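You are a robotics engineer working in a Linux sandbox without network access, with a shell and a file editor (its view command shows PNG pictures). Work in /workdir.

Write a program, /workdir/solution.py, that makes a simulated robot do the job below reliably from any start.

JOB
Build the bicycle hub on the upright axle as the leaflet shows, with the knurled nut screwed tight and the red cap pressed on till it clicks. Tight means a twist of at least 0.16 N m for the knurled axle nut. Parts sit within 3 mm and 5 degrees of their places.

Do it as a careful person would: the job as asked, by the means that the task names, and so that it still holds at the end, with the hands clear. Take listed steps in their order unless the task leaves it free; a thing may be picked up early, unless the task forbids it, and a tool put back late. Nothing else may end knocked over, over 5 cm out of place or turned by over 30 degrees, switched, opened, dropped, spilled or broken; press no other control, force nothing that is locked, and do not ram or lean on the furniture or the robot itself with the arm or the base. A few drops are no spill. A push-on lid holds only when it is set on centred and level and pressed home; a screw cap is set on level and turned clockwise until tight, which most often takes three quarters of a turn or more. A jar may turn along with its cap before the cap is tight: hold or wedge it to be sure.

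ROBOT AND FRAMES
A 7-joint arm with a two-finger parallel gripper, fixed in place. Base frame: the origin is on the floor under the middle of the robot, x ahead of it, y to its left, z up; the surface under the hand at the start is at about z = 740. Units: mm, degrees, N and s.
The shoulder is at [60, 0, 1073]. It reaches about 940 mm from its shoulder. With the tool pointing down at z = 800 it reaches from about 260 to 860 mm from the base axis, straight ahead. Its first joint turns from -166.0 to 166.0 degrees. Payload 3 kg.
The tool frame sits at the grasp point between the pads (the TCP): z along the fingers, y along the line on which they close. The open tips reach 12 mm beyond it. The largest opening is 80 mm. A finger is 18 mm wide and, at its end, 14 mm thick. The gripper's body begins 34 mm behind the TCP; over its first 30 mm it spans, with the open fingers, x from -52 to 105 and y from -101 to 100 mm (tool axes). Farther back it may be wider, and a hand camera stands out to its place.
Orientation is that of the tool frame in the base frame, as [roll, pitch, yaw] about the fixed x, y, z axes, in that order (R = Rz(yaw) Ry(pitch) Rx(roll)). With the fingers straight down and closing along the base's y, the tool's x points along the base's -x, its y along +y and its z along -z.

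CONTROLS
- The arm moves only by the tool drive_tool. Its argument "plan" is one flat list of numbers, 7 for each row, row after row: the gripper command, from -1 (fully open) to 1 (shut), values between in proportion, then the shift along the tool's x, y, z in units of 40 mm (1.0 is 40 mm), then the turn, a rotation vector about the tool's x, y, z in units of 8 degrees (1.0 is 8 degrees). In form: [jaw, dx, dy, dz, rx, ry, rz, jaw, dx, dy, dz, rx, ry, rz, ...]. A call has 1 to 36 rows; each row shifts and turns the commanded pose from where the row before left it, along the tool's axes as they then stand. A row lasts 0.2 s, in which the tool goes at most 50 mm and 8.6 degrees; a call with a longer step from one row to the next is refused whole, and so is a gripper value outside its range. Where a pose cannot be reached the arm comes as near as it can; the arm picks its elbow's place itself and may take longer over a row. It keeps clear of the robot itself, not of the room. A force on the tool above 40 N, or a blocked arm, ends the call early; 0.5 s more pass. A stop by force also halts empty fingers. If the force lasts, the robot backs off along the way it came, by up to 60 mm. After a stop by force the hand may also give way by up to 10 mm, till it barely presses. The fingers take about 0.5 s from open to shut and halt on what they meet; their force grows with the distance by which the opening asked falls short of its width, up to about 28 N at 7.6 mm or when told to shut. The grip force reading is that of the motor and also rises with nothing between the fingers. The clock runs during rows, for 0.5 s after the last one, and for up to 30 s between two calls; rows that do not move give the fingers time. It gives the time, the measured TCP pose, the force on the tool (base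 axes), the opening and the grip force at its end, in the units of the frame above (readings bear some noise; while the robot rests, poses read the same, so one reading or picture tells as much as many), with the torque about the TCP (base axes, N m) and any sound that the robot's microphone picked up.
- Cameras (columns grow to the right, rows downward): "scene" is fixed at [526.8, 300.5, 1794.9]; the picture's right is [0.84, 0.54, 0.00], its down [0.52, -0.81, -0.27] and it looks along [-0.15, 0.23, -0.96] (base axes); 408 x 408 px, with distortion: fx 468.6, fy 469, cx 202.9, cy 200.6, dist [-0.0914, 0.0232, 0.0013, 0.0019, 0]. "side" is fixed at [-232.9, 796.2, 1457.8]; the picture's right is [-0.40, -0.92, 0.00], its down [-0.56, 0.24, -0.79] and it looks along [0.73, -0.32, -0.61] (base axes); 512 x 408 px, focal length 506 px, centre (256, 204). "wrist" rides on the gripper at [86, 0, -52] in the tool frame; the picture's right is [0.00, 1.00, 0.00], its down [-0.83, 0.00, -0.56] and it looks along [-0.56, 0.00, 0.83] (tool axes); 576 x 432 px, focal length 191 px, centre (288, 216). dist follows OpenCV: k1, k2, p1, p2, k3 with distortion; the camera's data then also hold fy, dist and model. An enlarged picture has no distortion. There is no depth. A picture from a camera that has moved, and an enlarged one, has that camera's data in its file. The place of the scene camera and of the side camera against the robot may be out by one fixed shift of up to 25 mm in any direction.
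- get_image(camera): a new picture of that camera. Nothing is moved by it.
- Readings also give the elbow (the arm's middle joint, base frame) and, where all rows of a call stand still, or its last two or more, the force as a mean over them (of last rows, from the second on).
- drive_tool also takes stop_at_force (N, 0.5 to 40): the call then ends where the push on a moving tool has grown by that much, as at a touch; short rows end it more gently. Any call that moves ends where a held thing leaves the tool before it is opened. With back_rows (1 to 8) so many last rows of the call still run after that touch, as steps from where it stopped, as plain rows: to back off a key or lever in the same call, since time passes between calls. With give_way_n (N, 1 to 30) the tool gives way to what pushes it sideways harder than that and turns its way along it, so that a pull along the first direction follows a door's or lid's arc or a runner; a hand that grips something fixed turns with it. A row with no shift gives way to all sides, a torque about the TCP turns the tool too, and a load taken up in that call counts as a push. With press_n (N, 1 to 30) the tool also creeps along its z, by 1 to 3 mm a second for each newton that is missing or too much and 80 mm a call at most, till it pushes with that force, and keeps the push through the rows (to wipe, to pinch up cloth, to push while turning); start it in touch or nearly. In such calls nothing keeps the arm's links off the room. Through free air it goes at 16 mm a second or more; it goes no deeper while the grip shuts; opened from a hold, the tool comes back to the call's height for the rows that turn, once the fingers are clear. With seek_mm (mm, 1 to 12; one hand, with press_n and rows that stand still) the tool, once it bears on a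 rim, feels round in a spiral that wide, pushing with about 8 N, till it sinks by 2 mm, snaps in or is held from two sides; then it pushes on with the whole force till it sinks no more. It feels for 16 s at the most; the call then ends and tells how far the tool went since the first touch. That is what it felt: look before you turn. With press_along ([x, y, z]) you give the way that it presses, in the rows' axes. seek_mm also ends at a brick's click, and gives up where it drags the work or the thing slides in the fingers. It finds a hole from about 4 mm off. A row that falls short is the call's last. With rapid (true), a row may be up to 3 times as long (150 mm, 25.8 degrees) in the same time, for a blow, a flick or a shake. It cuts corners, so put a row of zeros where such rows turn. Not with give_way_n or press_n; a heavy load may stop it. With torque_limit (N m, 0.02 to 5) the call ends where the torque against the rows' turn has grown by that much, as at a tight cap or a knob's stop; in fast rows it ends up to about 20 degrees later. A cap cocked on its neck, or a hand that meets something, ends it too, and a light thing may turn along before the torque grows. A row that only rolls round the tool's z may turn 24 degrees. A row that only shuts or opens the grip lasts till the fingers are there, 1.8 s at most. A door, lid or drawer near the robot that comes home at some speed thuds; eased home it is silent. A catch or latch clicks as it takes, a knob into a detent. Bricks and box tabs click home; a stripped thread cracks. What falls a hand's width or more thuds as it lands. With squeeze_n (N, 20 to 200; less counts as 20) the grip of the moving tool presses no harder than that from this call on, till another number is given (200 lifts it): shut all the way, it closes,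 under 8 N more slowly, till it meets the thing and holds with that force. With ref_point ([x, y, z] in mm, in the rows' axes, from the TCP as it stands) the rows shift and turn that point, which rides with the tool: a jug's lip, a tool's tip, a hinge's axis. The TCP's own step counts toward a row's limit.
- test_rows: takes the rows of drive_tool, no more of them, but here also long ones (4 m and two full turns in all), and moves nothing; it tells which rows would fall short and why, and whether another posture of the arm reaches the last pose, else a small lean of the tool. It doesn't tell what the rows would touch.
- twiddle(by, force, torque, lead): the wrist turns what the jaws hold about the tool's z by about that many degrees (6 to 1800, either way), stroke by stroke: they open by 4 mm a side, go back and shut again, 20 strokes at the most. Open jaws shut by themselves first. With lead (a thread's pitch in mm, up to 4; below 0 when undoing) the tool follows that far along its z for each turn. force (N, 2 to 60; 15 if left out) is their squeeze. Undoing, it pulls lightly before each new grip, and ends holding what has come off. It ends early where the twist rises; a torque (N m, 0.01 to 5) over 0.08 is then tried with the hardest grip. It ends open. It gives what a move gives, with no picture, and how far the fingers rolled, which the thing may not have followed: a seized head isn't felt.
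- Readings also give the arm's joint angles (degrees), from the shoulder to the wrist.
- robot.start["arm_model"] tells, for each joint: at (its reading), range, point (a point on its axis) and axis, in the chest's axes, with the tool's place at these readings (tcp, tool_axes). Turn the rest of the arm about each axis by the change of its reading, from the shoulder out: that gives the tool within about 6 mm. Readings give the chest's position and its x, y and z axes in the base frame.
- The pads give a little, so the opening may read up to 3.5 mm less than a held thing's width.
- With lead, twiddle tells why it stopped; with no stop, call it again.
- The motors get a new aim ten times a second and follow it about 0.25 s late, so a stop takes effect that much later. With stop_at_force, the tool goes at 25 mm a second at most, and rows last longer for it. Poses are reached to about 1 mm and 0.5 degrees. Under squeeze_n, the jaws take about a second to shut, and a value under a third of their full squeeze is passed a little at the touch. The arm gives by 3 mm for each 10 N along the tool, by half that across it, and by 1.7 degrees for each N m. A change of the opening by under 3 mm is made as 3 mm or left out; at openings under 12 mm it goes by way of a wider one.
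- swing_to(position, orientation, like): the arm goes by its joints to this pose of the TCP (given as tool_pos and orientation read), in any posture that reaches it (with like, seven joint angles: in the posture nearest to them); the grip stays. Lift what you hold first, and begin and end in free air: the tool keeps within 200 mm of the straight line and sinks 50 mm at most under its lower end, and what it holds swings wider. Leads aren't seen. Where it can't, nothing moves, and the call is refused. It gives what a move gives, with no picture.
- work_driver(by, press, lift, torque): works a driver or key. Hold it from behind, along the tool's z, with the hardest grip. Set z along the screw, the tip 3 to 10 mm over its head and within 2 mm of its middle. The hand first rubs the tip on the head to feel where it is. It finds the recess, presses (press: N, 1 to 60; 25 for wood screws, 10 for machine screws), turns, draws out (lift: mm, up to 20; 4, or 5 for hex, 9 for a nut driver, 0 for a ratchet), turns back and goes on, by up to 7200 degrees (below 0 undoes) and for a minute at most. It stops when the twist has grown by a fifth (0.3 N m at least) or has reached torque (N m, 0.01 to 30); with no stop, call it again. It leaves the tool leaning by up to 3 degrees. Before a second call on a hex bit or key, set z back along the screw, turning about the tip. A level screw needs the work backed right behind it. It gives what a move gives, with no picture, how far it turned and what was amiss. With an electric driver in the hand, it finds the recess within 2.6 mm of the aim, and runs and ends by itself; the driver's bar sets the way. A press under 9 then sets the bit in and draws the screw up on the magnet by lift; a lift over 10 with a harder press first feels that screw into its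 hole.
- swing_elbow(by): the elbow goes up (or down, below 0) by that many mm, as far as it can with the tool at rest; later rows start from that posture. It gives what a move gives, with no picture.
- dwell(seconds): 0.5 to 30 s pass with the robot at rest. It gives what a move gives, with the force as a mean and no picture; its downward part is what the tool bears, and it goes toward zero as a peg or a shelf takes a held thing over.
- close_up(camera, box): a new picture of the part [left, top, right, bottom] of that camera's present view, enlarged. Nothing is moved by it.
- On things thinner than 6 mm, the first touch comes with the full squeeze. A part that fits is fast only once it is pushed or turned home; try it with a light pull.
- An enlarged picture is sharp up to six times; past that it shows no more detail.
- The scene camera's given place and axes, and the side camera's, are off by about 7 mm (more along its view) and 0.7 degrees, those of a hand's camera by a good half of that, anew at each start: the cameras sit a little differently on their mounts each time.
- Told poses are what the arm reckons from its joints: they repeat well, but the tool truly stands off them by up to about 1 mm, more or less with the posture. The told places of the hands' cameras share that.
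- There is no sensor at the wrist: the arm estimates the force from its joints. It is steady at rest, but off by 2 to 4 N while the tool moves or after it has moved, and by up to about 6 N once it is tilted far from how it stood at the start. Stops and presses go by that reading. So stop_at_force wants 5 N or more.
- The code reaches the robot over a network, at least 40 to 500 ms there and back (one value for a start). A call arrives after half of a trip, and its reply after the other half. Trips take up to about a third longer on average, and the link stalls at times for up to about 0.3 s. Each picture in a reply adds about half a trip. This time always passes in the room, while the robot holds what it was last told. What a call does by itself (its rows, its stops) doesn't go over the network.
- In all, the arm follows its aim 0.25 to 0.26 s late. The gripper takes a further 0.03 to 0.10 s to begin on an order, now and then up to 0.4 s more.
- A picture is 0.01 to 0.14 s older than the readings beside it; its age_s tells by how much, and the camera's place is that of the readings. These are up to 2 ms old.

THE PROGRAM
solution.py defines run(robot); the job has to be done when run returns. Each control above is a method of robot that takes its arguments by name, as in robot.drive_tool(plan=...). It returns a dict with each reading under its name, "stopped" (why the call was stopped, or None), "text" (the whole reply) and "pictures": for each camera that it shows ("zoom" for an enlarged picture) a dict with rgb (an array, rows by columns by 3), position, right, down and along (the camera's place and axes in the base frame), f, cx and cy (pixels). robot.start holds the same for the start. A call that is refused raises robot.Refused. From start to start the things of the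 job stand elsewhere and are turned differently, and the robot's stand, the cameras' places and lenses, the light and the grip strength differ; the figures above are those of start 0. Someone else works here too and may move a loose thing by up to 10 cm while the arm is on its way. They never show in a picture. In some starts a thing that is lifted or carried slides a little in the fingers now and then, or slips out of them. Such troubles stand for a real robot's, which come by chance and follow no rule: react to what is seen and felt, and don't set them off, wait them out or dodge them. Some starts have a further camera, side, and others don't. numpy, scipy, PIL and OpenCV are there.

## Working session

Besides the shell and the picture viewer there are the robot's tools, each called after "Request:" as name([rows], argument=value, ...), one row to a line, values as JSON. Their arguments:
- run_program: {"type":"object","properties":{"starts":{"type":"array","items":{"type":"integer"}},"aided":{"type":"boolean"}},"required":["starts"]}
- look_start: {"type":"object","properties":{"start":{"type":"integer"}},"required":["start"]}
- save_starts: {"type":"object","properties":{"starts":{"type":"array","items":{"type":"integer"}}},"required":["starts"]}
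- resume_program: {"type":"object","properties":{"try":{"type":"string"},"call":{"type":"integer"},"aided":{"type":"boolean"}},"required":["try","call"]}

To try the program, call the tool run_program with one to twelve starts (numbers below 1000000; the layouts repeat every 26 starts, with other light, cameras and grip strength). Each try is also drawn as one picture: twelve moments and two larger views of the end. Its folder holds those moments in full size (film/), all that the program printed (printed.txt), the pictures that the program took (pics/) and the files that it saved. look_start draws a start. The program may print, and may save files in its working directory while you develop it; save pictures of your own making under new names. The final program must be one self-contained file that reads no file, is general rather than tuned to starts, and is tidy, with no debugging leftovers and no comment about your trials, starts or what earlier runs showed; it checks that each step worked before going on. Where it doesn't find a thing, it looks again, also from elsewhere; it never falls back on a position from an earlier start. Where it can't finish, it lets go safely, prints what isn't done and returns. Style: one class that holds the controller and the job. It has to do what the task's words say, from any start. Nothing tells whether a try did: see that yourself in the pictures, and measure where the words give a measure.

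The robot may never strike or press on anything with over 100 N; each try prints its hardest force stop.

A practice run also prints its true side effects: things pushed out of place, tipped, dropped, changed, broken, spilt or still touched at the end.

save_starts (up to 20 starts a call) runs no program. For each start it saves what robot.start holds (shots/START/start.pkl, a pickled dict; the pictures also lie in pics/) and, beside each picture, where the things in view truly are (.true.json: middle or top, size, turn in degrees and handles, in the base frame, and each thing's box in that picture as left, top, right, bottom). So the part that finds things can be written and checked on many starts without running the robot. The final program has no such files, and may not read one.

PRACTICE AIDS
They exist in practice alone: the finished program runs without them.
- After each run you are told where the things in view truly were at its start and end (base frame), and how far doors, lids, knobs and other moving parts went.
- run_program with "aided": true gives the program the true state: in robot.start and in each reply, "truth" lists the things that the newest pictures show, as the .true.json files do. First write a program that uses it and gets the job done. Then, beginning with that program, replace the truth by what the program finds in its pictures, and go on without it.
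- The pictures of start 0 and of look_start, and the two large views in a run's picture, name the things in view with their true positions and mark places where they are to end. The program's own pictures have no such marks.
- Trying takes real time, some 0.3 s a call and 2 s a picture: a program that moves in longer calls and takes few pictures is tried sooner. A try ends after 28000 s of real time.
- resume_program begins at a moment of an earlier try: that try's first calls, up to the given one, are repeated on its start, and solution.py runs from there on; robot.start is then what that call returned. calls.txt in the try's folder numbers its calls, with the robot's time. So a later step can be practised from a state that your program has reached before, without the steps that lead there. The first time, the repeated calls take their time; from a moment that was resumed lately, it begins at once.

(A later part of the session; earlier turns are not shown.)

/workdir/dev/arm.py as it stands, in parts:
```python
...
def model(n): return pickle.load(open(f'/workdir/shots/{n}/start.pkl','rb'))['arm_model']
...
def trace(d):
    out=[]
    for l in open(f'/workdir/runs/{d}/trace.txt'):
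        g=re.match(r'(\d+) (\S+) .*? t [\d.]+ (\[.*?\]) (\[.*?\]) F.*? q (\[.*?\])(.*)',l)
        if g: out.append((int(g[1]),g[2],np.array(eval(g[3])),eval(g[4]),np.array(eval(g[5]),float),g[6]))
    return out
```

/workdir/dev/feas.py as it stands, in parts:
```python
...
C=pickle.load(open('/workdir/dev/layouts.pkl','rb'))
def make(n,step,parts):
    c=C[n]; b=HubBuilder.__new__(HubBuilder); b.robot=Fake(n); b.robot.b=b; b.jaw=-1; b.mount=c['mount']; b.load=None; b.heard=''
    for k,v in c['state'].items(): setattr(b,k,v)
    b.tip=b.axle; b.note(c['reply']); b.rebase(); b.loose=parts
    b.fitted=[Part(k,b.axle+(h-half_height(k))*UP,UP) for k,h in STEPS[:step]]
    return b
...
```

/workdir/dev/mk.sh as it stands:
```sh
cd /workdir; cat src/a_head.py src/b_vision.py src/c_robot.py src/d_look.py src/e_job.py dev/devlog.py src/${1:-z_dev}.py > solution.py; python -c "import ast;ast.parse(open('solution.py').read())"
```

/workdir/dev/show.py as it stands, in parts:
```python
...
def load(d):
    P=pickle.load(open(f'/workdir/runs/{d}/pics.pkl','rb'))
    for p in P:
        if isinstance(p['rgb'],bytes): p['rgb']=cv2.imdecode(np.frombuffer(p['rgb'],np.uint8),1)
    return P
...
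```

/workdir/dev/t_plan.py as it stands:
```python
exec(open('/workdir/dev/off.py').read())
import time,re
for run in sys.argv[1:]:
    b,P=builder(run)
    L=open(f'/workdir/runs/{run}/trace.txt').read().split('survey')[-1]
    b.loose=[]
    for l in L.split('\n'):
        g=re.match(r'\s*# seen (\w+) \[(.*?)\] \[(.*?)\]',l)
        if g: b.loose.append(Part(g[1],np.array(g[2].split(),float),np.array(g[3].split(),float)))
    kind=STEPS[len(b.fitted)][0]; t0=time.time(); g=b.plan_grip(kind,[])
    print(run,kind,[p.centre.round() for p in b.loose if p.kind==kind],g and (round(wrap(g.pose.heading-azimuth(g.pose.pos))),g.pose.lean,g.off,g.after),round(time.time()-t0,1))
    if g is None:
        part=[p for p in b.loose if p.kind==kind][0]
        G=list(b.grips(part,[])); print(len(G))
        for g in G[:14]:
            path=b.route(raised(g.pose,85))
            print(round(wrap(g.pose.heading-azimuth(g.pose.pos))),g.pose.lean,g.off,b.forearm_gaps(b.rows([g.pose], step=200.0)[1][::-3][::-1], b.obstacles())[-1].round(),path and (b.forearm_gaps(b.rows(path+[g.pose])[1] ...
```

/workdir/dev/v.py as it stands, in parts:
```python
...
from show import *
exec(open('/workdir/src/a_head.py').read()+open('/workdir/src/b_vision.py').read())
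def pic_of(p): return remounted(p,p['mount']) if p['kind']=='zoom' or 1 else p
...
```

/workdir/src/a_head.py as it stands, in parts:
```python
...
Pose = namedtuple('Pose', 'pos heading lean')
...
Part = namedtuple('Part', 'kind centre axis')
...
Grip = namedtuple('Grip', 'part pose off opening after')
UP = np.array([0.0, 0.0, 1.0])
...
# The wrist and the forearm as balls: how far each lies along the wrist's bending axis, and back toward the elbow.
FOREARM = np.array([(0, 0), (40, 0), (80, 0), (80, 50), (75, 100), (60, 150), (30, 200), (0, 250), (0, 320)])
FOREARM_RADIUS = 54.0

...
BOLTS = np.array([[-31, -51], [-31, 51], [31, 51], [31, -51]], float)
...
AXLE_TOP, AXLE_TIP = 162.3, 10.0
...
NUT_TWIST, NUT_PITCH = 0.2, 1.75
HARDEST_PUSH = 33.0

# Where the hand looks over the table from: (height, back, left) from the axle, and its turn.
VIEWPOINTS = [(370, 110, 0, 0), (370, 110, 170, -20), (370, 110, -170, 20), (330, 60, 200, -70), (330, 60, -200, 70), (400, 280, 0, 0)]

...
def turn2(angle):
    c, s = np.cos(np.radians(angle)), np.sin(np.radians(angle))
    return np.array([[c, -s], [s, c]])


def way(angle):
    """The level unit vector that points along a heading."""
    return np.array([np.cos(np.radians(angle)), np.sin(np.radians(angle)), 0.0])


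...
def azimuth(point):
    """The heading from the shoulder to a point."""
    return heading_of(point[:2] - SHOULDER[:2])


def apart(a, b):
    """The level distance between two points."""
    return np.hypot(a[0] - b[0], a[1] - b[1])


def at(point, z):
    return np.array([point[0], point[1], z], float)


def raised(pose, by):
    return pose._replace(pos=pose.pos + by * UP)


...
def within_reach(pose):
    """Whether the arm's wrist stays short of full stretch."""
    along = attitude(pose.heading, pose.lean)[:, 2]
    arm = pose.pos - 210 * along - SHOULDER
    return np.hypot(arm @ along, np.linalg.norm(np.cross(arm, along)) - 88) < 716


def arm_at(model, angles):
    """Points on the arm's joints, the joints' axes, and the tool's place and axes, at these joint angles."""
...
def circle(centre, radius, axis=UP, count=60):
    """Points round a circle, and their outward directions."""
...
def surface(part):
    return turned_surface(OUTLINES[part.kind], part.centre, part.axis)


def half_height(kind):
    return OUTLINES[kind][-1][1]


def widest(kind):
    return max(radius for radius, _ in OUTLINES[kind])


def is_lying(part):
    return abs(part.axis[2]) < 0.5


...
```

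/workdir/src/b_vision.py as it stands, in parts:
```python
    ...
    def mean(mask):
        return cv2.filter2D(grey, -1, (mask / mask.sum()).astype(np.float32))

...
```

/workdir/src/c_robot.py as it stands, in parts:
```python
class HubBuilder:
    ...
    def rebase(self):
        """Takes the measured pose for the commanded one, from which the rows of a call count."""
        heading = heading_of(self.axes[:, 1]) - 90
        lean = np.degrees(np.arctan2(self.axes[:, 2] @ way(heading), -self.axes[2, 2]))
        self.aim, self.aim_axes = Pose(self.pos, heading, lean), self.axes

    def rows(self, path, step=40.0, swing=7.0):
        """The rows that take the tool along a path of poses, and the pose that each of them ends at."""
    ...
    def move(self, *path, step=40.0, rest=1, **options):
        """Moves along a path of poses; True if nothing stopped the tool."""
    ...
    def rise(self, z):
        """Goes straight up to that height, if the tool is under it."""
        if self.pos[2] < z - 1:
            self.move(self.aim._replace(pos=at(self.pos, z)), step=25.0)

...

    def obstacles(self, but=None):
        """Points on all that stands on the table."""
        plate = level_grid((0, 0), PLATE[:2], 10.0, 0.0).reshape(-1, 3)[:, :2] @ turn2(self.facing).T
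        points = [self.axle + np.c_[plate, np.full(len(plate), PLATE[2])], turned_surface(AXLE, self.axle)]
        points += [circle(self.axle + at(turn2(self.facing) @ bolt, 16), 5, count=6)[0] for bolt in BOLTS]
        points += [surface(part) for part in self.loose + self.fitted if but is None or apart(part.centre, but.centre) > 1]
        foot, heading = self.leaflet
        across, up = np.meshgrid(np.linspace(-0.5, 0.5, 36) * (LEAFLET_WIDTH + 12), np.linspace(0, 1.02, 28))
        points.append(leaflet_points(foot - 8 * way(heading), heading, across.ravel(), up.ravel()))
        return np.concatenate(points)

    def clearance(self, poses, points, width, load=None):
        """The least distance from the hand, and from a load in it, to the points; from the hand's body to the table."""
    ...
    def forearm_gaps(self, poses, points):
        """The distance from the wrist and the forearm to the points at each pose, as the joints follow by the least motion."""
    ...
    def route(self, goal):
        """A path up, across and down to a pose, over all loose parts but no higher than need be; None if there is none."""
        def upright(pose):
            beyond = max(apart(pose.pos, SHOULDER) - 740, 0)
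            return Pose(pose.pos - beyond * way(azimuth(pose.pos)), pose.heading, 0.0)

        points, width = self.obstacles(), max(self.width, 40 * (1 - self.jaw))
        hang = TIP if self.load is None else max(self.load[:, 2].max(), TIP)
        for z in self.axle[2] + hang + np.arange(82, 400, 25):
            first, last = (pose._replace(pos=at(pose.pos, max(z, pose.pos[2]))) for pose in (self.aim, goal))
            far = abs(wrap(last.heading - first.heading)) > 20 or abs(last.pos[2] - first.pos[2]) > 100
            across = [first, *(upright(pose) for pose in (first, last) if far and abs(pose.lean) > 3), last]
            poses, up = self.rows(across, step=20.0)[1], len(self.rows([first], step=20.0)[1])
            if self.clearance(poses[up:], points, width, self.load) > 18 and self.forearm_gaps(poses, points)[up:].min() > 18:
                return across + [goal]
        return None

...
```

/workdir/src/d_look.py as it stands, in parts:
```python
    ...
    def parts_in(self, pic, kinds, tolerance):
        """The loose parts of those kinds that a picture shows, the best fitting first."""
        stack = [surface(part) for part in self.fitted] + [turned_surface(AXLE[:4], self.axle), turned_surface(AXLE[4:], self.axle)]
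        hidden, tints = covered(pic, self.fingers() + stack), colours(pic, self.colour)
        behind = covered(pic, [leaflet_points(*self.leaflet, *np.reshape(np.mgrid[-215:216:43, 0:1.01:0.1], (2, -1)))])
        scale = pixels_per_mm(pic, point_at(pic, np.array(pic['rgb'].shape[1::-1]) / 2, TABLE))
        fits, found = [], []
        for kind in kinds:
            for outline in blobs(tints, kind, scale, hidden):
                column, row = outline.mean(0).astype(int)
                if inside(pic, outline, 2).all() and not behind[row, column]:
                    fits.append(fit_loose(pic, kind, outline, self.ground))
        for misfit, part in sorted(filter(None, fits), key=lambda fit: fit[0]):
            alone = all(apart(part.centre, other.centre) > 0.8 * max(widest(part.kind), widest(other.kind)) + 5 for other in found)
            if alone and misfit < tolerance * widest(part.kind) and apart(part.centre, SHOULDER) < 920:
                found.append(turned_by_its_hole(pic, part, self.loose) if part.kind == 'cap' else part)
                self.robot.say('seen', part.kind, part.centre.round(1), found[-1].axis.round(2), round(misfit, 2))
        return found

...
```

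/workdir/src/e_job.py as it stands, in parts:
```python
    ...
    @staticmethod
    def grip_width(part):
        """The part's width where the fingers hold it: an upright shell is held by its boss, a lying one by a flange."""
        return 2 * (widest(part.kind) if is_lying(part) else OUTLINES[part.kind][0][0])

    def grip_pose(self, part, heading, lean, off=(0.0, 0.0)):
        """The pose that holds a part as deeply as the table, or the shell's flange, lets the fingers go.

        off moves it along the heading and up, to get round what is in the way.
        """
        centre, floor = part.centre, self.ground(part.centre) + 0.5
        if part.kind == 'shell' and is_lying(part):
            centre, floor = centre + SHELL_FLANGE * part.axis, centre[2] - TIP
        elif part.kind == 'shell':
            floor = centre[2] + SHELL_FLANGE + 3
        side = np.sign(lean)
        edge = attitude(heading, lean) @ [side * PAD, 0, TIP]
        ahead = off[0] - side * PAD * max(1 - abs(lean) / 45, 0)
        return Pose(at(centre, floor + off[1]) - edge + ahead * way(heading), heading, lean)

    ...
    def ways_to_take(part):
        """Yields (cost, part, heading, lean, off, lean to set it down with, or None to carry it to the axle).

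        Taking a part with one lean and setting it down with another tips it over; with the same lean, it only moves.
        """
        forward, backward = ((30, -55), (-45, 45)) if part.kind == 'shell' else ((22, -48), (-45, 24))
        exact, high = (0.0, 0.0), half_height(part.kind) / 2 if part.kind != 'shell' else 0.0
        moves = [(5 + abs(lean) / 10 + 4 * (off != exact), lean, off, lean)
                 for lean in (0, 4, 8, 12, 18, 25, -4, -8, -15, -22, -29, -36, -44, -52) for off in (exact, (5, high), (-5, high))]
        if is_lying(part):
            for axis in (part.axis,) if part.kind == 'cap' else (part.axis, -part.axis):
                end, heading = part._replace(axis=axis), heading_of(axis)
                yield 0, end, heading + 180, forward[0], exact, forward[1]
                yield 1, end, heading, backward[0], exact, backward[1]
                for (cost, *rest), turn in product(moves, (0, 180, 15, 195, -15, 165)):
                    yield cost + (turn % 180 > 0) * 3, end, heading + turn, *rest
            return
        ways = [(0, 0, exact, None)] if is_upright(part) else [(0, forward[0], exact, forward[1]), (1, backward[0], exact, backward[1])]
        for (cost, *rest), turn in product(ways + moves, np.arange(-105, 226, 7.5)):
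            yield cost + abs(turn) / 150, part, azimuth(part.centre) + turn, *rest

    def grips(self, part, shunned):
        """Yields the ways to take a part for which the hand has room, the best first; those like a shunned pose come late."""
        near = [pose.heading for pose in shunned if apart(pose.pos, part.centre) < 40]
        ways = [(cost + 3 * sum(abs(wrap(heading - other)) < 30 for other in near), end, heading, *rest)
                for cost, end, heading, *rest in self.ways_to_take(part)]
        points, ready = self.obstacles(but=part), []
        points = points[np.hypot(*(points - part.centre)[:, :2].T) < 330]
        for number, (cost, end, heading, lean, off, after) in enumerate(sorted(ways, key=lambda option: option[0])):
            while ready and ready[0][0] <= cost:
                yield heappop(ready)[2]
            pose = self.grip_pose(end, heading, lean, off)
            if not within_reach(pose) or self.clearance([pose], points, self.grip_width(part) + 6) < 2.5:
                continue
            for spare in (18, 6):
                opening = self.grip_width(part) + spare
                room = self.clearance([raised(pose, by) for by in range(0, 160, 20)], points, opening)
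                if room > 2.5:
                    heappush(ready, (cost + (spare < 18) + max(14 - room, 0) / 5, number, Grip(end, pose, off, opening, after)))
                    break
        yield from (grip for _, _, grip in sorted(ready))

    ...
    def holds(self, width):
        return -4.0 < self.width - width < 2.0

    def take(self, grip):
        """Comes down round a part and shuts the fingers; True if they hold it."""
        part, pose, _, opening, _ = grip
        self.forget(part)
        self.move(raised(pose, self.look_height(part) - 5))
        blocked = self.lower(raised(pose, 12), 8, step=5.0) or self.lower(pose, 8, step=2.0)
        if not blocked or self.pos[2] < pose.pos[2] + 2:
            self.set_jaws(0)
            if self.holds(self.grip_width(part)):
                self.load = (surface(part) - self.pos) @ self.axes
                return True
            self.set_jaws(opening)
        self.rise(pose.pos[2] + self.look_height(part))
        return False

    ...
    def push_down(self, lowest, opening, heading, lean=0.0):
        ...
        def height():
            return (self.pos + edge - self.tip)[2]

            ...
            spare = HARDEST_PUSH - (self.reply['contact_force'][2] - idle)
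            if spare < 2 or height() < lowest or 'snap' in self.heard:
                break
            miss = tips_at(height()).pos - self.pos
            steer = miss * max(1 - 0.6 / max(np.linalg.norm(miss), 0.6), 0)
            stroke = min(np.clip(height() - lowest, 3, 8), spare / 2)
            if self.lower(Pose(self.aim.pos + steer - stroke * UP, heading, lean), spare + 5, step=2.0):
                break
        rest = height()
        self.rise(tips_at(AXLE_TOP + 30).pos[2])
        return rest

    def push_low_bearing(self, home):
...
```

```bash
cd /workdir && python - <<'E'
def sub(f,a,b,n=1):
    s=open(f).read(); assert s.count(a)>=1,(f,a); open(f,'w').write(s.replace(a,b) if n==0 else s.replace(a,b,n))
f='src/e_job.py'
sub(f,'''    def grip_pose(self, part, heading, lean, off=(0.0, 0.0)):''','''    def grip_pose(self, part, heading, lean, off):''')
sub(f,'''        off moves it along the heading and up, to get round what is in the way.
''','''        off moves it ahead, to the left and up, to get round what is in the way; from the side, the fingers sweep the part in.
''')
sub(f,'''        return Pose(at(centre, floor + off[1]) - edge + ahead * way(heading), heading, lean)''','''        return Pose(at(centre, floor + off[2]) - edge + ahead * way(heading) + off[1] * way(heading + 90), heading, lean)''')
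sub(f,'''        exact, high = (0.0, 0.0), half_height(part.kind) / 2 if part.kind != 'shell' else 0.0
        moves = [(5 + abs(lean) / 10 + 4 * (off != exact), lean, off, lean)
                 for lean in (0, 4, 8, 12, 18, 25, -4, -8, -15, -22, -29, -36, -44, -52) for off in (exact, (5, high), (-5, high))]
''','''        exact, high = (0, 0, 0), half_height(part.kind) / 2 if part.kind != 'shell' else 0
        sweeps = (0,) if part.kind == 'shell' or is_lying(part) else (0, 36 - widest(part.kind), widest(part.kind) - 36)
        offs = [exact] + [(ahead, left, high) for ahead in (5, -5) for left in sweeps]
        moves = [(5 + abs(lean) / 10 + 4 * (off != exact) + 12 * (off[1] != 0), lean, off, lean) for lean, off in product(LEANS, offs)]
''')
sub(f,'''            if not within_reach(pose) or self.clearance([pose], points, self.grip_width(part) + 6) < 2.5:
                continue
            for spare in (18, 6):
                opening = self.grip_width(part) + spare
                room = self.clearance([raised(pose, by) for by in range(0, 160, 20)], points, opening)
                if room > 2.5:
                    heappush(ready, (cost + (spare < 18) + max(14 - room, 0) / 5, number, Grip(end, pose, off, opening, after)))
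                    break
''','''            least = self.grip_width(part) + 6 + 2 * abs(off[1])
            widths = np.arange(least, self.grip_width(part), -15)
            if not within_reach(pose) or any(self.clearance([pose], points, width) < 2.5 for width in widths):
                continue
            for opening in (min(least + 12, 80), least):
                room = self.clearance([raised(pose, by) for by in range(0, 160, 10)], points, opening)
                if room > 2.5:
                    cost += (opening == least) + max(14 - room, 0) / 5 + max(6 - room, 0)
                    heappush(ready, (cost, number, Grip(end, pose, off, opening, after)))
                    break
''')
sub(f,'''                self.load = (surface(part) - self.pos) @ self.axes
''','''                self.load = (surface(part) - self.pos) @ self.axes
                self.load[:, 1] -= self.load[:, 1].mean()
''')
sub('src/a_head.py','''HARDEST_PUSH = 33.0
''','''HARDEST_PUSH = 33.0
# The leans of the hand to try for a part that the upright hand cannot get at.
LEANS = (0, 4, 8, 12, 18, 25, -4, -8, -15, -22, -29, -36, -44, -52)
''')
sub('src/d_look.py','''            alone = all(apart(part.centre, other.centre) > 0.8 * max(widest(part.kind), widest(other.kind)) + 5 for other in found)
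''','''            alone = all(apart(part.centre, other.centre) > 0.8 * max(widest(part.kind), widest(other.kind)) + 5 for other in found)
            alone = alone and all(apart(part.centre, bolt) > 12 for bolt in self.bolts())
''')
sub('src/c_robot.py','''circle(self.axle + at(turn2(self.facing) @ bolt, 16), 5, count=6)[0] for bolt in BOLTS]''','''circle(self.axle[2] * UP + at(bolt, 16), 5, count=6)[0] for bolt in self.bolts()]''')
sub('src/c_robot.py','''    def obstacles(self, but=None):''','''    def bolts(self):
        return self.axle[:2] + BOLTS @ turn2(self.facing).T

    def obstacles(self, but=None):''')
E
export OMP_NUM_THREADS=1 OPENBLAS_NUM_THREADS=1; python dev/t_plan.py 025_start33; time python dev/feas.py orig; time python dev/feas.py moved 3;  time python dev/feas.py lying 2
```

```text
025_start33 spacer [array([878.,  56., 747.])] None 2.5
75
157 -8 (0, 0, 0) -12.0 (np.float64(-12.0), {'text': 'ok'}, 29)
165 -8 (0, 0, 0) -12.0 (np.float64(-13.0), {'text': 'ok'}, 30)
172 -8 (0, 0, 0) -12.0 (np.float64(-12.0), {'text': 'ok'}, 31)
-180 -8 (0, 0, 0) -12.0 (np.float64(-12.0), {'text': 'ok'}, 32)
8 8 (0, 0, 0) 16.0 (np.float64(-11.0), {'text': 'ok'}, 7)
-172 -8 (0, 0, 0) -11.0 (np.float64(-12.0), {'text': 'ok'}, 33)
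165 -8 (5, 0, 3.25) -8.0 (np.float64(-8.0), {'text': 'ok'}, 30)
157 -8 (5, 0, 3.25) -8.0 (np.float64(-8.0), {'text': 'ok'}, 29)
172 -8 (5, 0, 3.25) -8.0 (np.float64(-8.0), {'text': 'ok'}, 31)
150 -8 (5, 0, 3.25) -7.0 (np.float64(-7.0), {'text': 'ok'}, 27)
-180 -8 (5, 0, 3.25) -7.0 (np.float64(-8.0), {'text': 'ok'}, 32)
165 -15 (-5, 0, 3.25) -15.0 (np.float64(-15.0), {'text': 'ok'}, 31)
158 -15 (-5, 0, 3.25) -15.0 (np.float64(-15.0), {'text': 'ok'}, 30)
173 -15 (-5, 0, 3.25) -14.0 (np.float64(-15.0), {'text': 'ok'}, 32)
(7, 'spacer', array([108., -24.]), 820, 106) 2.4
182 cases, none: 1 moves 19 max t 2.4
(7, 'spacer', array([130.,  14.]), 845, 87) 1.5
421 cases, none: 1 moves 49 max t 5.5
(0, 'spacer', array([116., 307.]), 834, 135) 0.0
(2, 'spacer', array([137., -79.]), 815, 40) 1.3
(2, 'spacer', array([155., -44.]), 833, 27) 1.3
(3, 'spacer', array([ 118., -331.]), 853, 34) 0.0
(7, 'spacer', array([171., -16.]), 883, 44) 0.2
(9, 'spacer', array([159.,  29.]), 736, 34) 0.3
(9, 'shell', array([148.,  36.]), 728, 45) 0.3
(9, 'spacer', array([163.,   0.]), 735, 29) 0.3
(10, 'spacer', array([-16., -85.]), 515, 223) 0.4
(15, 'spacer', array([135.,   8.]), 713, 25) 0.4
(16, 'cap', array([128., -28.]), 789, 51) 0.2
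(24, 'spacer', array([ 237., -289.]), 881, 8) 0.0
278 cases, none: 12 moves 172 max t 2.3
real	0m16.792s
user	0m32.655s
sys	0m0.129s

real	0m33.939s
user	1m6.831s
sys	0m0.213s

real	0m25.096s
user	0m49.283s
sys	0m0.224s
```

```bash
cd /workdir && cat > dev/t3.py <<'E'
exec(open('/workdir/dev/feas.py').read().split("if __name__")[0])
parts=[Part(*p) for p in C[7]['parts']]; p=[q for q in parts if q.kind=='spacer' and q.centre[0]>850][0]
for step in (0,4):
    b=make(7,step,[p]); pts=b.obstacles(but=p); out=[]
    for lean in (0,2,4,6,-2,-4,-6,-8):
      for turn in np.arange(-105,226,7.5):
        for off in [(a,l,h) for a in (-5,5) for l in (0,27,-27) for h in (3.25,6.5)]:
            pose=b.grip_pose(p,azimuth(p.centre)+turn,lean,off)
            if not within_reach(pose): continue
            room=b.clearance([raised(pose,by) for by in range(0,160,20)],pts,24+2*abs(off[1]))
            if room<2.5: continue
            out.append((b.forearm_gaps(b.rows([raised(pose,100),pose],200,10)[1],pts)[-1].round(1),turn,lean,off,round(room,1)))
    print(step,len(out)); [print(o) for o in sorted(out)[::-1][:10]]
E
OMP_NUM_THREADS=1 python dev/t3.py | sed 's/np.float64//g'
```

```text
0 167
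((7.1), (210.0), -2, (5, -27, 6.5), (5.9))
((5.6), (30.0), 2, (-5, 27, 6.5), (5.9))
((4.8), (202.5), -4, (5, -27, 6.5), (10.9))
((4.7), (150.0), -2, (5, 27, 6.5), (24.8))
((4.7), (135.0), -2, (5, 27, 6.5), (6.7))
((4.6), (142.5), -2, (5, 27, 6.5), (16.0))
((3.4), (195.0), -4, (5, -27, 6.5), (19.2))
((2.8), (202.5), -6, (5, -27, 6.5), (5.6))
((2.8), (22.5), 4, (-5, 27, 6.5), (10.9))
((2.5), (135.0), -4, (5, 27, 6.5), (7.0))
4 128
((4.7), (150.0), -2, (5, 27, 6.5), (20.4))
((4.7), (135.0), -2, (5, 27, 6.5), (6.7))
((4.6), (142.5), -2, (5, 27, 6.5), (16.0))
((3.4), (195.0), -4, (5, -27, 6.5), (6.8))
((2.5), (135.0), -4, (5, 27, 6.5), (7.0))
((2.3), (165.0), -4, (5, 27, 6.5), (20.3))
((2.2), (142.5), -4, (5, 27, 6.5), (12.7))
((2.1), (157.5), -4, (5, 27, 6.5), (19.5))
((2.0), (150.0), -4, (5, 27, 6.5), (17.1))
((2.0), (127.5), -4, (-5, 27, 6.5), (7.4))
```

```bash
cd /workdir && cat > dev/t3.py <<'E'
exec(open('/workdir/dev/off.py').read())
import glob,re
for f in sorted(glob.glob('/workdir/runs/01*/trace.txt')):
    run=f.split('/')[-2]; T=[t for t in _arm.trace(run) if 'leant' in t[5]]
    if not T: continue
    st=load(run)[-1]['state']; m=_arm.model(int(run.split('start')[1])%26); top=st['axle']+AXLE_TOP*UP
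    for t in T:
        J,A,tcp,tool=arm_at(m,t[4]); J=J+(t[2]-tcp); d=top-J[4]
        print(run,t[0],round(d@A[5]),round(-d@A[4]),round(d@np.cross(A[4],A[5])),np.linalg.norm(J[4]+FOREARM@[A[5],-A[4]]-top,axis=1).min().round(1),t[5][-12:])
E
python dev/t3.py; python - <<'E'
def sub(f,a,b,n=1):
    s=open(f).read(); assert s.count(a)>=1,(f,a); open(f,'w').write(s.replace(a,b) if n==0 else s.replace(a,b,n))
f='/workdir/src/e_job.py'
sub(f,'''    def grip_width(part):
        """The part's width where the fingers hold it: an upright shell is held by its boss, a lying one by a flange."""
''','''    def grip_width(part, heading):
        """The part's width where the fingers hold it: an upright shell is held by its boss, a lying one by a flange."""
        if is_lying(part) and abs(part.axis @ way(heading)) < 0.5:
            return 2 * half_height(part.kind)
''')
sub(f,"half_height(part.kind) / 2 if part.kind != 'shell' else 0","half_height(part.kind) - 1.5 if part.kind != 'shell' else 0")
sub(f,'''                for (cost, *rest), turn in product(moves, (0, 180, 15, 195, -15, 165)):
                    yield cost + (turn % 180 > 0) * 3, end, heading + turn, *rest
''','''                for (cost, *rest), side, skew in product(moves, range(0, 360, 180 if part.kind == 'shell' else 90), (0, 15, -15)):
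                    yield cost + (side % 180 > 0) * 2 + (skew != 0) * 3, end, heading + side + skew, *rest
''')
sub(f,'''            least = self.grip_width(part) + 6 + 2 * abs(off[1])
            widths = np.arange(least, self.grip_width(part), -15)
            if not within_reach(pose) or any(self.clearance([pose], points, width) < 2.5 for width in widths):
''','''            shut = self.grip_width(part, heading)
            least = shut + 6 + 2 * abs(off[1])
            if not within_reach(pose) or any(self.clearance([pose], points, width) < 2.5 for width in np.arange(least, shut, -15)):
''')
sub(f,"self.holds(self.grip_width(part))","self.holds(self.grip_width(part, pose.heading))")
sub('/workdir/src/a_head.py','LEANS = (0, 4, 8, 12, 18, 25, -4,','LEANS = (0, 2, 4, 8, 12, 18, 25, -2, -4,')
sub('/workdir/src/a_head.py','FOREARM_RADIUS = 54.0','FOREARM_RADIUS = 52.0')
sub('/workdir/src/c_robot.py','[up:].min() > 18','[up:].min() > 20')
E
export OMP_NUM_THREADS=1 OPENBLAS_NUM_THREADS=1; python dev/t_plan.py 025_start33 | head -3; python dev/feas.py orig; python dev/feas.py lying 2
```

```text
025_start33 spacer [array([878.,  56., 747.])] (144, -2, (5, 27, 5.0), -2) 1.0
182 cases, none: 0 moves 12 max t 1.9
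(2, 'spacer', array([137., -79.]), 815, 40) 2.2
(2, 'spacer', array([155., -44.]), 833, 27) 1.7
(7, 'spacer', array([171., -16.]), 883, 44) 0.2
(9, 'shell', array([148.,  36.]), 728, 45) 0.3
(24, 'spacer', array([ 237., -289.]), 881, 8) 0.6
278 cases, none: 5 moves 176 max t 3.5Traceback (most recent call last):
  File "/workdir/dev/t3.py", line 6, in <module>
    st=load(run)[-1]['state']; m=_arm.model(int(run.split('start')[1])%26); top=st['axle']+AXLE_TOP*UP
       ~~~~^^^^^
  File "/workdir/dev/show.py", line 3, in load
    P=pickle.load(open(f'/workdir/runs/{d}/pics.pkl','rb'))
                  ~~~~^^^^^^^^^^^^^^^^^^^^^^^^^^^^^^^^^^^^
FileNotFoundError: [Errno 2] No such file or directory: '/workdir/runs/015_start4/pics.pkl'
```

```bash
cd /workdir && sed -i "s#st=load(run)\[-1\]\['state'\]#st=pickle.load(open('/workdir/dev/layouts.pkl','rb'))[int(run.split('start')[1])%26]['state']#" dev/t3.py && python dev/t3.py | head -24; sh dev/mk.sh
```

```text
015_start4 57 128 -3 -30 56.4  up to 5 N']
015_start4 58 127 -3 -30 55.7  up to 8 N']
015_start4 220 6 -38 -29 48.0 up to 18 N']
015_start4 221 7 -37 -28 47.0  far: 38 N']
015_start4 222 12 -73 -87 114.6  far: 38 N']
015_start4 230 1 -38 -30 48.6  far: 38 N']
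015_start4 231 4 -38 -28 47.3  far: 39 N']
015_start4 232 10 -74 -83 111.9  far: 39 N']
015_start4 240 5 -39 -26 47.2  far: 39 N']
015_start4 241 5 -38 -27 47.2  far: 39 N']
015_start4 242 9 -74 -85 112.8  far: 39 N']
015_start4 250 1 -38 -28 47.4  far: 39 N']
015_start4 251 2 -38 -29 47.7  far: 44 N']
015_start4 252 7 -73 -85 112.3  far: 44 N']
015_start4 260 2 -38 -27 47.2  far: 44 N']
015_start4 261 5 -38 -29 47.6  far: 54 N']
015_start4 262 8 -74 -86 113.3  far: 54 N']
015_start4 270 1 -38 -27 47.0  far: 54 N']
015_start4 279 2 -39 -28 47.8  far: 54 N']
015_start4 280 4 -38 -29 48.1  far: 54 N']
015_start4 281 8 -74 -86 113.3  far: 54 N']
015_start4 289 4 -37 -31 48.9  far: 54 N']
015_start4 290 4 -37 -29 47.3  far: 54 N']
015_start4 291 8 -74 -86 113.2  far: 54 N']
```

```bash
cd /workdir && sed -i 's/\[(0, 0), (40, 0), (80, 0), (80, 50), (75, 100), (60, 150)/[(0, 0), (30, 0), (60, 0), (88, 0), (85, 50), (78, 100), (60, 150)/' src/a_head.py && export OMP_NUM_THREADS=1 OPENBLAS_NUM_THREADS=1 && python dev/feas.py orig && python - <<'E'
def sub(f,a,b,n=1):
    s=open(f).read(); assert s.count(a)>=1,(f,a); open(f,'w').write(s.replace(a,b) if n==0 else s.replace(a,b,n))
sub('/workdir/src/e_job.py','''        rest = height()
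        self.rise(''','''        rest = height()
        self.move(raised(self.aim, 12), step=4.0, rest=0)
        self.rebase()
        self.rise(''')
E
grep -n "def rise" -A5 src/c_robot.py; grep -h "rise<push_down" -B1 runs/025_start2[19]/trace.txt | grep -c . ; sh dev/mk.sh
```

```text
182 cases, none: 0 moves 13 max t 2.1
116:    def rise(self, z):
117-        """Goes straight up to that height, if the tool is under it."""
118-        if self.pos[2] < z - 1:
119-            self.move(self.aim._replace(pos=at(self.pos, z)), step=25.0)
120-
121-    # ---- keeping clear ----
41
```

```bash
cd /workdir && python - <<'E'
def sub(f,a,b,n=1):
    s=open(f).read(); assert s.count(a)>=1,(f,a); open(f,'w').write(s.replace(a,b) if n==0 else s.replace(a,b,n))
sub('/workdir/src/e_job.py','''        self.move(raised(self.aim, 12), step=4.0, rest=0)
        self.rebase()
''','''        self.move(raised(self.aim, 16), step=4.0)
''')
E
sh dev/mk.sh; rm -rf runs/01[5-8]*/pics runs/02[1-6]*/pics runs/019*/pics runs/020*/pics
```

```text
(no output)
```

Request:
run_program(starts=[33,59,30,35,36,37,38,39,40,41])

```text
start 33: the program ran to its end; ended at 1098 s after 489 calls; force stops 2, the hardest at 40 N; side effects: none; picture: runs/027_start33/film.png
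truly, at the start (base frame, mm): axle spacer middle [878.0, 56.0, 746.0], turned -119.0 degrees; sealed bearing middle [796.0, 189.0, 744.0], turned 71.0 degrees; hub shell middle [642.0, 250.0, 776.0], turned 129.0 degrees; sealed bearing middle [645.0, 9.0, 744.0], turned -153.0 degrees; axle spacer middle [761.0, -43.0, 746.0], turned 84.0 degrees; knurled axle nut middle [914.0, -106.0, 746.0], turned -163.0 degrees; axle end cap middle [778.0, -89.0, 747.0], turned 167.0 degrees
truly, at the end (base frame, mm): axle spacer middle [770.0, 80.0, 868.0], turned 109.0 degrees; sealed bearing middle [770.0, 80.0, 792.0], turned 66.0 degrees; hub shell middle [770.0, 80.0, 825.0], turned 112.0 degrees; sealed bearing middle [770.0, 80.0, 858.0], turned -145.0 degrees; axle spacer middle [770.0, 80.0, 781.0], turned 96.0 degrees; knurled axle nut middle [770.0, 80.0, 882.0], turned -115.0 degrees; axle end cap middle [770.0, 80.0, 900.0], turned -180.0 degrees
The hub is built.

start 59: the program ran to its end; ended at 750 s after 379 calls; force stops 0; side effects: none; picture: runs/027_start59/film.png
truly, at the start (base frame, mm): axle spacer middle [878.0, 56.0, 746.0], turned -119.0 degrees; sealed bearing middle [796.0, 189.0, 744.0], turned 71.0 degrees; hub shell middle [642.0, 250.0, 776.0], turned 129.0 degrees; sealed bearing middle [645.0, 9.0, 744.0], turned -153.0 degrees; axle spacer middle [761.0, -43.0, 746.0], turned 84.0 degrees; knurled axle nut middle [914.0, -106.0, 746.0], turned -163.0 degrees; axle end cap middle [778.0, -90.0, 747.0], turned 167.0 degrees
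truly, at the end (base frame, mm): axle spacer middle [770.0, 79.0, 868.0], turned -143.0 degrees; sealed bearing middle [770.0, 80.0, 792.0], turned 69.0 degrees; hub shell middle [770.0, 79.0, 825.0], turned 115.0 degrees; sealed bearing middle [770.0, 79.0, 858.0], turned -147.0 degrees; axle spacer middle [770.0, 80.0, 781.0], turned 99.0 degrees; knurled axle nut middle [770.0, 80.0, 882.0], turned -107.0 degrees; axle end cap middle [770.0, 80.0, 900.0], turned -179.0 degrees
The hub is built.

start 30: the program ran to its end; ended at 734 s after 324 calls; force stops 1, the hardest at 40 N; side effects: none; picture: runs/027_start30/film.png
truly, at the start (base frame, mm): axle spacer middle [554.0, 383.0, 746.0], turned 87.0 degrees; sealed bearing middle [491.0, 526.0, 744.0], turned 125.0 degrees; hub shell middle [695.0, 383.0, 776.0], turned 9.0 degrees; sealed bearing middle [855.0, 216.0, 744.0], turned 53.0 degrees; axle spacer middle [603.0, 201.0, 746.0], turned -166.0 degrees; knurled axle nut middle [778.0, 187.0, 746.0], turned -104.0 degrees; axle end cap middle [765.0, 359.0, 747.0], turned -55.0 degrees
truly, at the end (base frame, mm): axle spacer middle [665.0, 283.0, 868.0], turned 74.0 degrees; sealed bearing middle [665.0, 283.0, 792.0], turned 100.0 degrees; hub shell middle [665.0, 283.0, 825.0], turned 2.0 degrees; sealed bearing middle [665.0, 283.0, 858.0], turned 10.0 degrees; axle spacer middle [664.0, 283.0, 781.0], turned -140.0 degrees; knurled axle nut middle [665.0, 283.0, 882.0], turned -94.0 degrees; axle end cap middle [665.0, 283.0, 900.0], turned -58.0 degrees; leaflet middle [795.0, 539.0, 873.0], turned -44.0 degrees
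The hub is built.

start 35: the program ran to its end; ended at 739 s after 358 calls; force stops 0; side effects: none; picture: runs/027_start35/film.png
truly, at the start (base frame, mm): axle spacer middle [721.0, 137.0, 746.0], turned 41.0 degrees; sealed bearing middle [584.0, 260.0, 744.0], turned -43.0 degrees; hub shell middle [743.0, 217.0, 776.0], turned -169.0 degrees; sealed bearing middle [725.0, -66.0, 744.0], turned 71.0 degrees; axle spacer middle [767.0, 59.0, 746.0], turned -109.0 degrees; knurled axle nut middle [596.0, 363.0, 746.0], turned 31.0 degrees; axle end cap middle [523.0, 203.0, 747.0], turned -37.0 degrees
truly, at the end (base frame, mm): axle spacer middle [620.0, 130.0, 868.0], turned 57.0 degrees; sealed bearing middle [620.0, 130.0, 792.0], turned -55.0 degrees; hub shell middle [621.0, 130.0, 825.0], turned -112.0 degrees; sealed bearing middle [620.0, 130.0, 858.0], turned 90.0 degrees; axle spacer middle [620.0, 130.0, 781.0], turned -126.0 degrees; knurled axle nut middle [620.0, 130.0, 882.0], turned 10.0 degrees; axle end cap middle [620.0, 130.0, 900.0], turned -51.0 degrees; leaflet middle [897.0, 26.0, 873.0], turned -91.0 degrees
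The hub is built.

start 36: the program ran to its end; ended at 709 s after 353 calls; force stops 0; side effects: none; picture: runs/027_start36/film.png
truly, at the start (base frame, mm): axle spacer middle [478.0, 300.0, 746.0], turned -37.0 degrees; sealed bearing middle [422.0, 262.0, 744.0], turned 79.0 degrees; hub shell middle [656.0, 520.0, 776.0], turned -21.0 degrees; sealed bearing middle [679.0, 88.0, 744.0], turned -155.0 degrees; axle spacer middle [523.0, 51.0, 746.0], turned -137.0 degrees; knurled axle nut middle [602.0, 120.0, 746.0], turned -81.0 degrees; axle end cap middle [675.0, 221.0, 747.0], turned -54.0 degrees
truly, at the end (base frame, mm): axle spacer middle [570.0, 230.0, 781.0], turned -49.0 degrees; sealed bearing middle [570.0, 230.0, 792.0], turned 56.0 degrees; hub shell middle [570.0, 230.0, 825.0], turned -37.0 degrees; sealed bearing middle [571.0, 230.0, 858.0], turned -139.0 degrees; axle spacer middle [570.0, 229.0, 868.0], turned -120.0 degrees; knurled axle nut middle [570.0, 230.0, 882.0], turned -68.0 degrees; axle end cap middle [570.0, 230.0, 900.0], turned -50.0 degrees; leaflet middle [864.0, 290.0, 873.0], turned -88.0 degrees
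The hub is built.

start 37: the program ran to its end; ended at 746 s after 342 calls; force stops 0; side effects: none; picture: runs/027_start37/film.png
truly, at the start (base frame, mm): axle spacer middle [525.0, 314.0, 746.0], turned -58.0 degrees; sealed bearing middle [357.0, 422.0, 744.0], turned -65.0 degrees; hub shell middle [331.0, 702.0, 776.0], turned -61.0 degrees; sealed bearing middle [549.0, 449.0, 744.0], turned 99.0 degrees; axle spacer middle [345.0, 483.0, 746.0], turned 29.0 degrees; knurled axle nut middle [537.0, 570.0, 746.0], turned 26.0 degrees; axle end cap middle [624.0, 451.0, 747.0], turned 62.0 degrees
truly, at the end (base frame, mm): axle spacer middle [452.0, 495.0, 868.0], turned -40.0 degrees; sealed bearing middle [453.0, 495.0, 858.0], turned -67.0 degrees; hub shell middle [453.0, 495.0, 825.0], turned -76.0 degrees; sealed bearing middle [452.0, 495.0, 792.0], turned 110.0 degrees; axle spacer middle [452.0, 495.0, 781.0], turned 21.0 degrees; knurled axle nut middle [453.0, 495.0, 882.0], turned 28.0 degrees; axle end cap middle [453.0, 495.0, 900.0], turned 76.0 degrees; leaflet middle [639.0, 720.0, 873.0], turned -39.0 degrees
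The hub is built.

start 38: the program ran to its end; ended at 692 s after 324 calls; force stops 0; side effects: none; picture: runs/027_start38/film.png
truly, at the start (base frame, mm): axle spacer middle [573.0, 389.0, 746.0], turned 96.0 degrees; sealed bearing middle [320.0, 506.0, 744.0], turned 0.0 degrees; hub shell middle [374.0, 571.0, 776.0], turned -146.0 degrees; sealed bearing middle [812.0, 446.0, 744.0], turned 175.0 degrees; axle spacer middle [358.0, 635.0, 746.0], turned -139.0 degrees; knurled axle nut middle [376.0, 381.0, 746.0], turned 39.0 degrees; axle end cap middle [637.0, 479.0, 747.0], turned 74.0 degrees
truly, at the end (base frame, mm): axle spacer middle [452.0, 495.0, 781.0], turned 103.0 degrees; sealed bearing middle [452.0, 495.0, 792.0], turned -6.0 degrees; hub shell middle [452.0, 495.0, 825.0], turned -155.0 degrees; sealed bearing middle [453.0, 495.0, 858.0], turned -164.0 degrees; axle spacer middle [453.0, 495.0, 868.0], turned -153.0 degrees; knurled axle nut middle [453.0, 495.0, 882.0], turned 42.0 degrees; axle end cap middle [453.0, 495.0, 900.0], turned 86.0 degrees; leaflet middle [635.0, 732.0, 873.0], turned -56.0 degrees
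The hub is built.

start 39: the program ran to its end; ended at 755 s after 299 calls; force stops 1, the hardest at 40 N; side effects: none; picture: runs/027_start39/film.png
truly, at the start (base frame, mm): axle spacer middle [571.0, 181.0, 746.0], turned 48.0 degrees; sealed bearing middle [714.0, 286.0, 744.0], turned 123.0 degrees; hub shell middle [382.0, 223.0, 776.0], turned -14.0 degrees; sealed bearing middle [728.0, -101.0, 744.0], turned -121.0 degrees; axle spacer middle [466.0, 72.0, 746.0], turned 106.0 degrees; knurled axle nut middle [524.0, -76.0, 746.0], turned -148.0 degrees; axle end cap middle [612.0, -159.0, 747.0], turned -153.0 degrees
truly, at the end (base frame, mm): axle spacer middle [570.0, 80.0, 781.0], turned 40.0 degrees; sealed bearing middle [570.0, 80.0, 858.0], turned 108.0 degrees; hub shell middle [570.0, 80.0, 825.0], turned -41.0 degrees; sealed bearing middle [570.0, 80.0, 792.0], turned -110.0 degrees; axle spacer middle [570.0, 80.0, 868.0], turned 97.0 degrees; knurled axle nut middle [570.0, 80.0, 882.0], turned -134.0 degrees; axle end cap middle [570.0, 80.0, 900.0], turned -128.0 degrees
The hub is built.

start 40: the program ran to its end; ended at 722 s after 332 calls; force stops 0; side effects: none; picture: runs/027_start40/film.png
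truly, at the start (base frame, mm): axle spacer middle [397.0, 652.0, 746.0], turned 70.0 degrees; sealed bearing middle [614.0, 556.0, 744.0], turned 63.0 degrees; hub shell middle [529.0, 650.0, 776.0], turned 43.0 degrees; sealed bearing middle [537.0, 341.0, 744.0], turned -163.0 degrees; axle spacer middle [688.0, 481.0, 746.0], turned 45.0 degrees; knurled axle nut middle [577.0, 595.0, 746.0], turned 154.0 degrees; axle end cap middle [430.0, 455.0, 747.0], turned 85.0 degrees
truly, at the end (base frame, mm): axle spacer middle [524.0, 495.0, 868.0], turned 53.0 degrees; sealed bearing middle [523.0, 495.0, 792.0], turned 64.0 degrees; hub shell middle [523.0, 495.0, 825.0], turned 85.0 degrees; sealed bearing middle [524.0, 495.0, 858.0], turned -152.0 degrees; axle spacer middle [523.0, 495.0, 781.0], turned 75.0 degrees; knurled axle nut middle [523.0, 495.0, 882.0], turned 153.0 degrees; axle end cap middle [523.0, 495.0, 900.0], turned 81.0 degrees
The hub is built.

start 41: the program ran to its end; ended at 647 s after 301 calls; force stops 0; side effects: none; picture: runs/027_start41/film.png
truly, at the start (base frame, mm): axle spacer middle [539.0, -463.0, 746.0], turned -65.0 degrees; sealed bearing middle [375.0, -588.0, 744.0], turned 39.0 degrees; hub shell middle [526.0, -363.0, 776.0], turned 154.0 degrees; sealed bearing middle [327.0, -668.0, 744.0], turned 69.0 degrees; axle spacer middle [355.0, -368.0, 746.0], turned 173.0 degrees; knurled axle nut middle [284.0, -558.0, 746.0], turned 131.0 degrees; axle end cap middle [351.0, -537.0, 747.0], turned 165.0 degrees
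truly, at the end (base frame, mm): axle spacer middle [425.0, -453.0, 868.0], turned -72.0 degrees; sealed bearing middle [424.0, -453.0, 792.0], turned 41.0 degrees; hub shell middle [424.0, -453.0, 825.0], turned 140.0 degrees; sealed bearing middle [425.0, -453.0, 858.0], turned 86.0 degrees; axle spacer middle [425.0, -452.0, 781.0], turned 172.0 degrees; knurled axle nut middle [424.0, -453.0, 882.0], turned 149.0 degrees; axle end cap middle [424.0, -453.0, 900.0], turned 176.0 degrees; leaflet middle [614.0, -618.0, 873.0], turned -134.0 degrees
The hub is built.
```

```bash
cd /workdir && python dev/s2.py 027
```

```text
30 /SPA g t /BEA g(856,215;8,12,12) g t /SHE g r+0.3 t /BEA g STOP205 r-0.2 t /SPA g r+0.4 t /NUT g r-0.0 t /CAP g r-0.3s t(1.05)
33 /SPA g(878,56;144,-2,-2) SLIP48 g t /BEA g t /SHE g r+0.5 t /BEA g g STOP224 r+0.0 t /SPA g SLIP247 t- t- t- gL(683,-144;-10,22,-48) SLIP275 gL(743,-229;150,22,-48) g SLIP319 t- t- t- gL(746,-56;104,22,-48) g r+0.3 t /NUT g(914,-106;15,25,25) g r+0.3 t /CAP g r-0.4s t
35 /SPA g(722,136;30,-2,-2) g t /BEA g t /SHE g SLIP162 t- t- t- g r+0.5 t /BEA g r+0.2 t /SPA g r+0.1 t /NUT g r+0.1 t /CAP g seek r-0.2s t
36 /SPA g t /BEA g t /SHE g r+0.5 t /BEA g r+0.3 t /SPA g r+0.2 t /NUT g r+0.4 t /CAP g seek r-0.3s t
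37 /SPA g t /BEA g t /SHE g r+0.3 t /BEA g r+0.0 t /SPA g r+0.2 t /NUT g r+0.2 t /CAP g r-0.3s t
38 /SPA g t /BEA g t /SHE g r+0.2 t /BEA g(812,447;-180,-36,-36) g r+0.1 t /SPA g r+0.2 t /NUT g r+0.1 t /CAP g r+0.0s t
39 /SPA g t /BEA g t /SHE g r+0.3 t /BEA g r+0.2 t /SPA g r+0.3 t /NUT g r-0.0 t /CAP g r-0.2s t
40 /SPA g t /BEA g t /SHE g g(577,662;0,12,12) g r+0.5 t /BEA g r+0.1 t /SPA g r+0.3 t /NUT g r-0.1 t /CAP g r-0.1s t
41 /SPA g t /BEA g t /SHE g r+0.5 t /BEA g r+0.3 t /SPA g r+0.3 t /NUT g r+0.2 t /CAP g r-0.2s t
59 /SPA g(878,56;-157,-22,-22) SLIP50 g t(0.82) /BEA g t /SHE g r+0.2 t(0.73) /BEA g r-0.2 t /SPA g r+0.1 t /NUT g(913,-106;15,25,25) g SLIP289 t- t- t- g r+0.1 t /CAP g r+0.1s t
```

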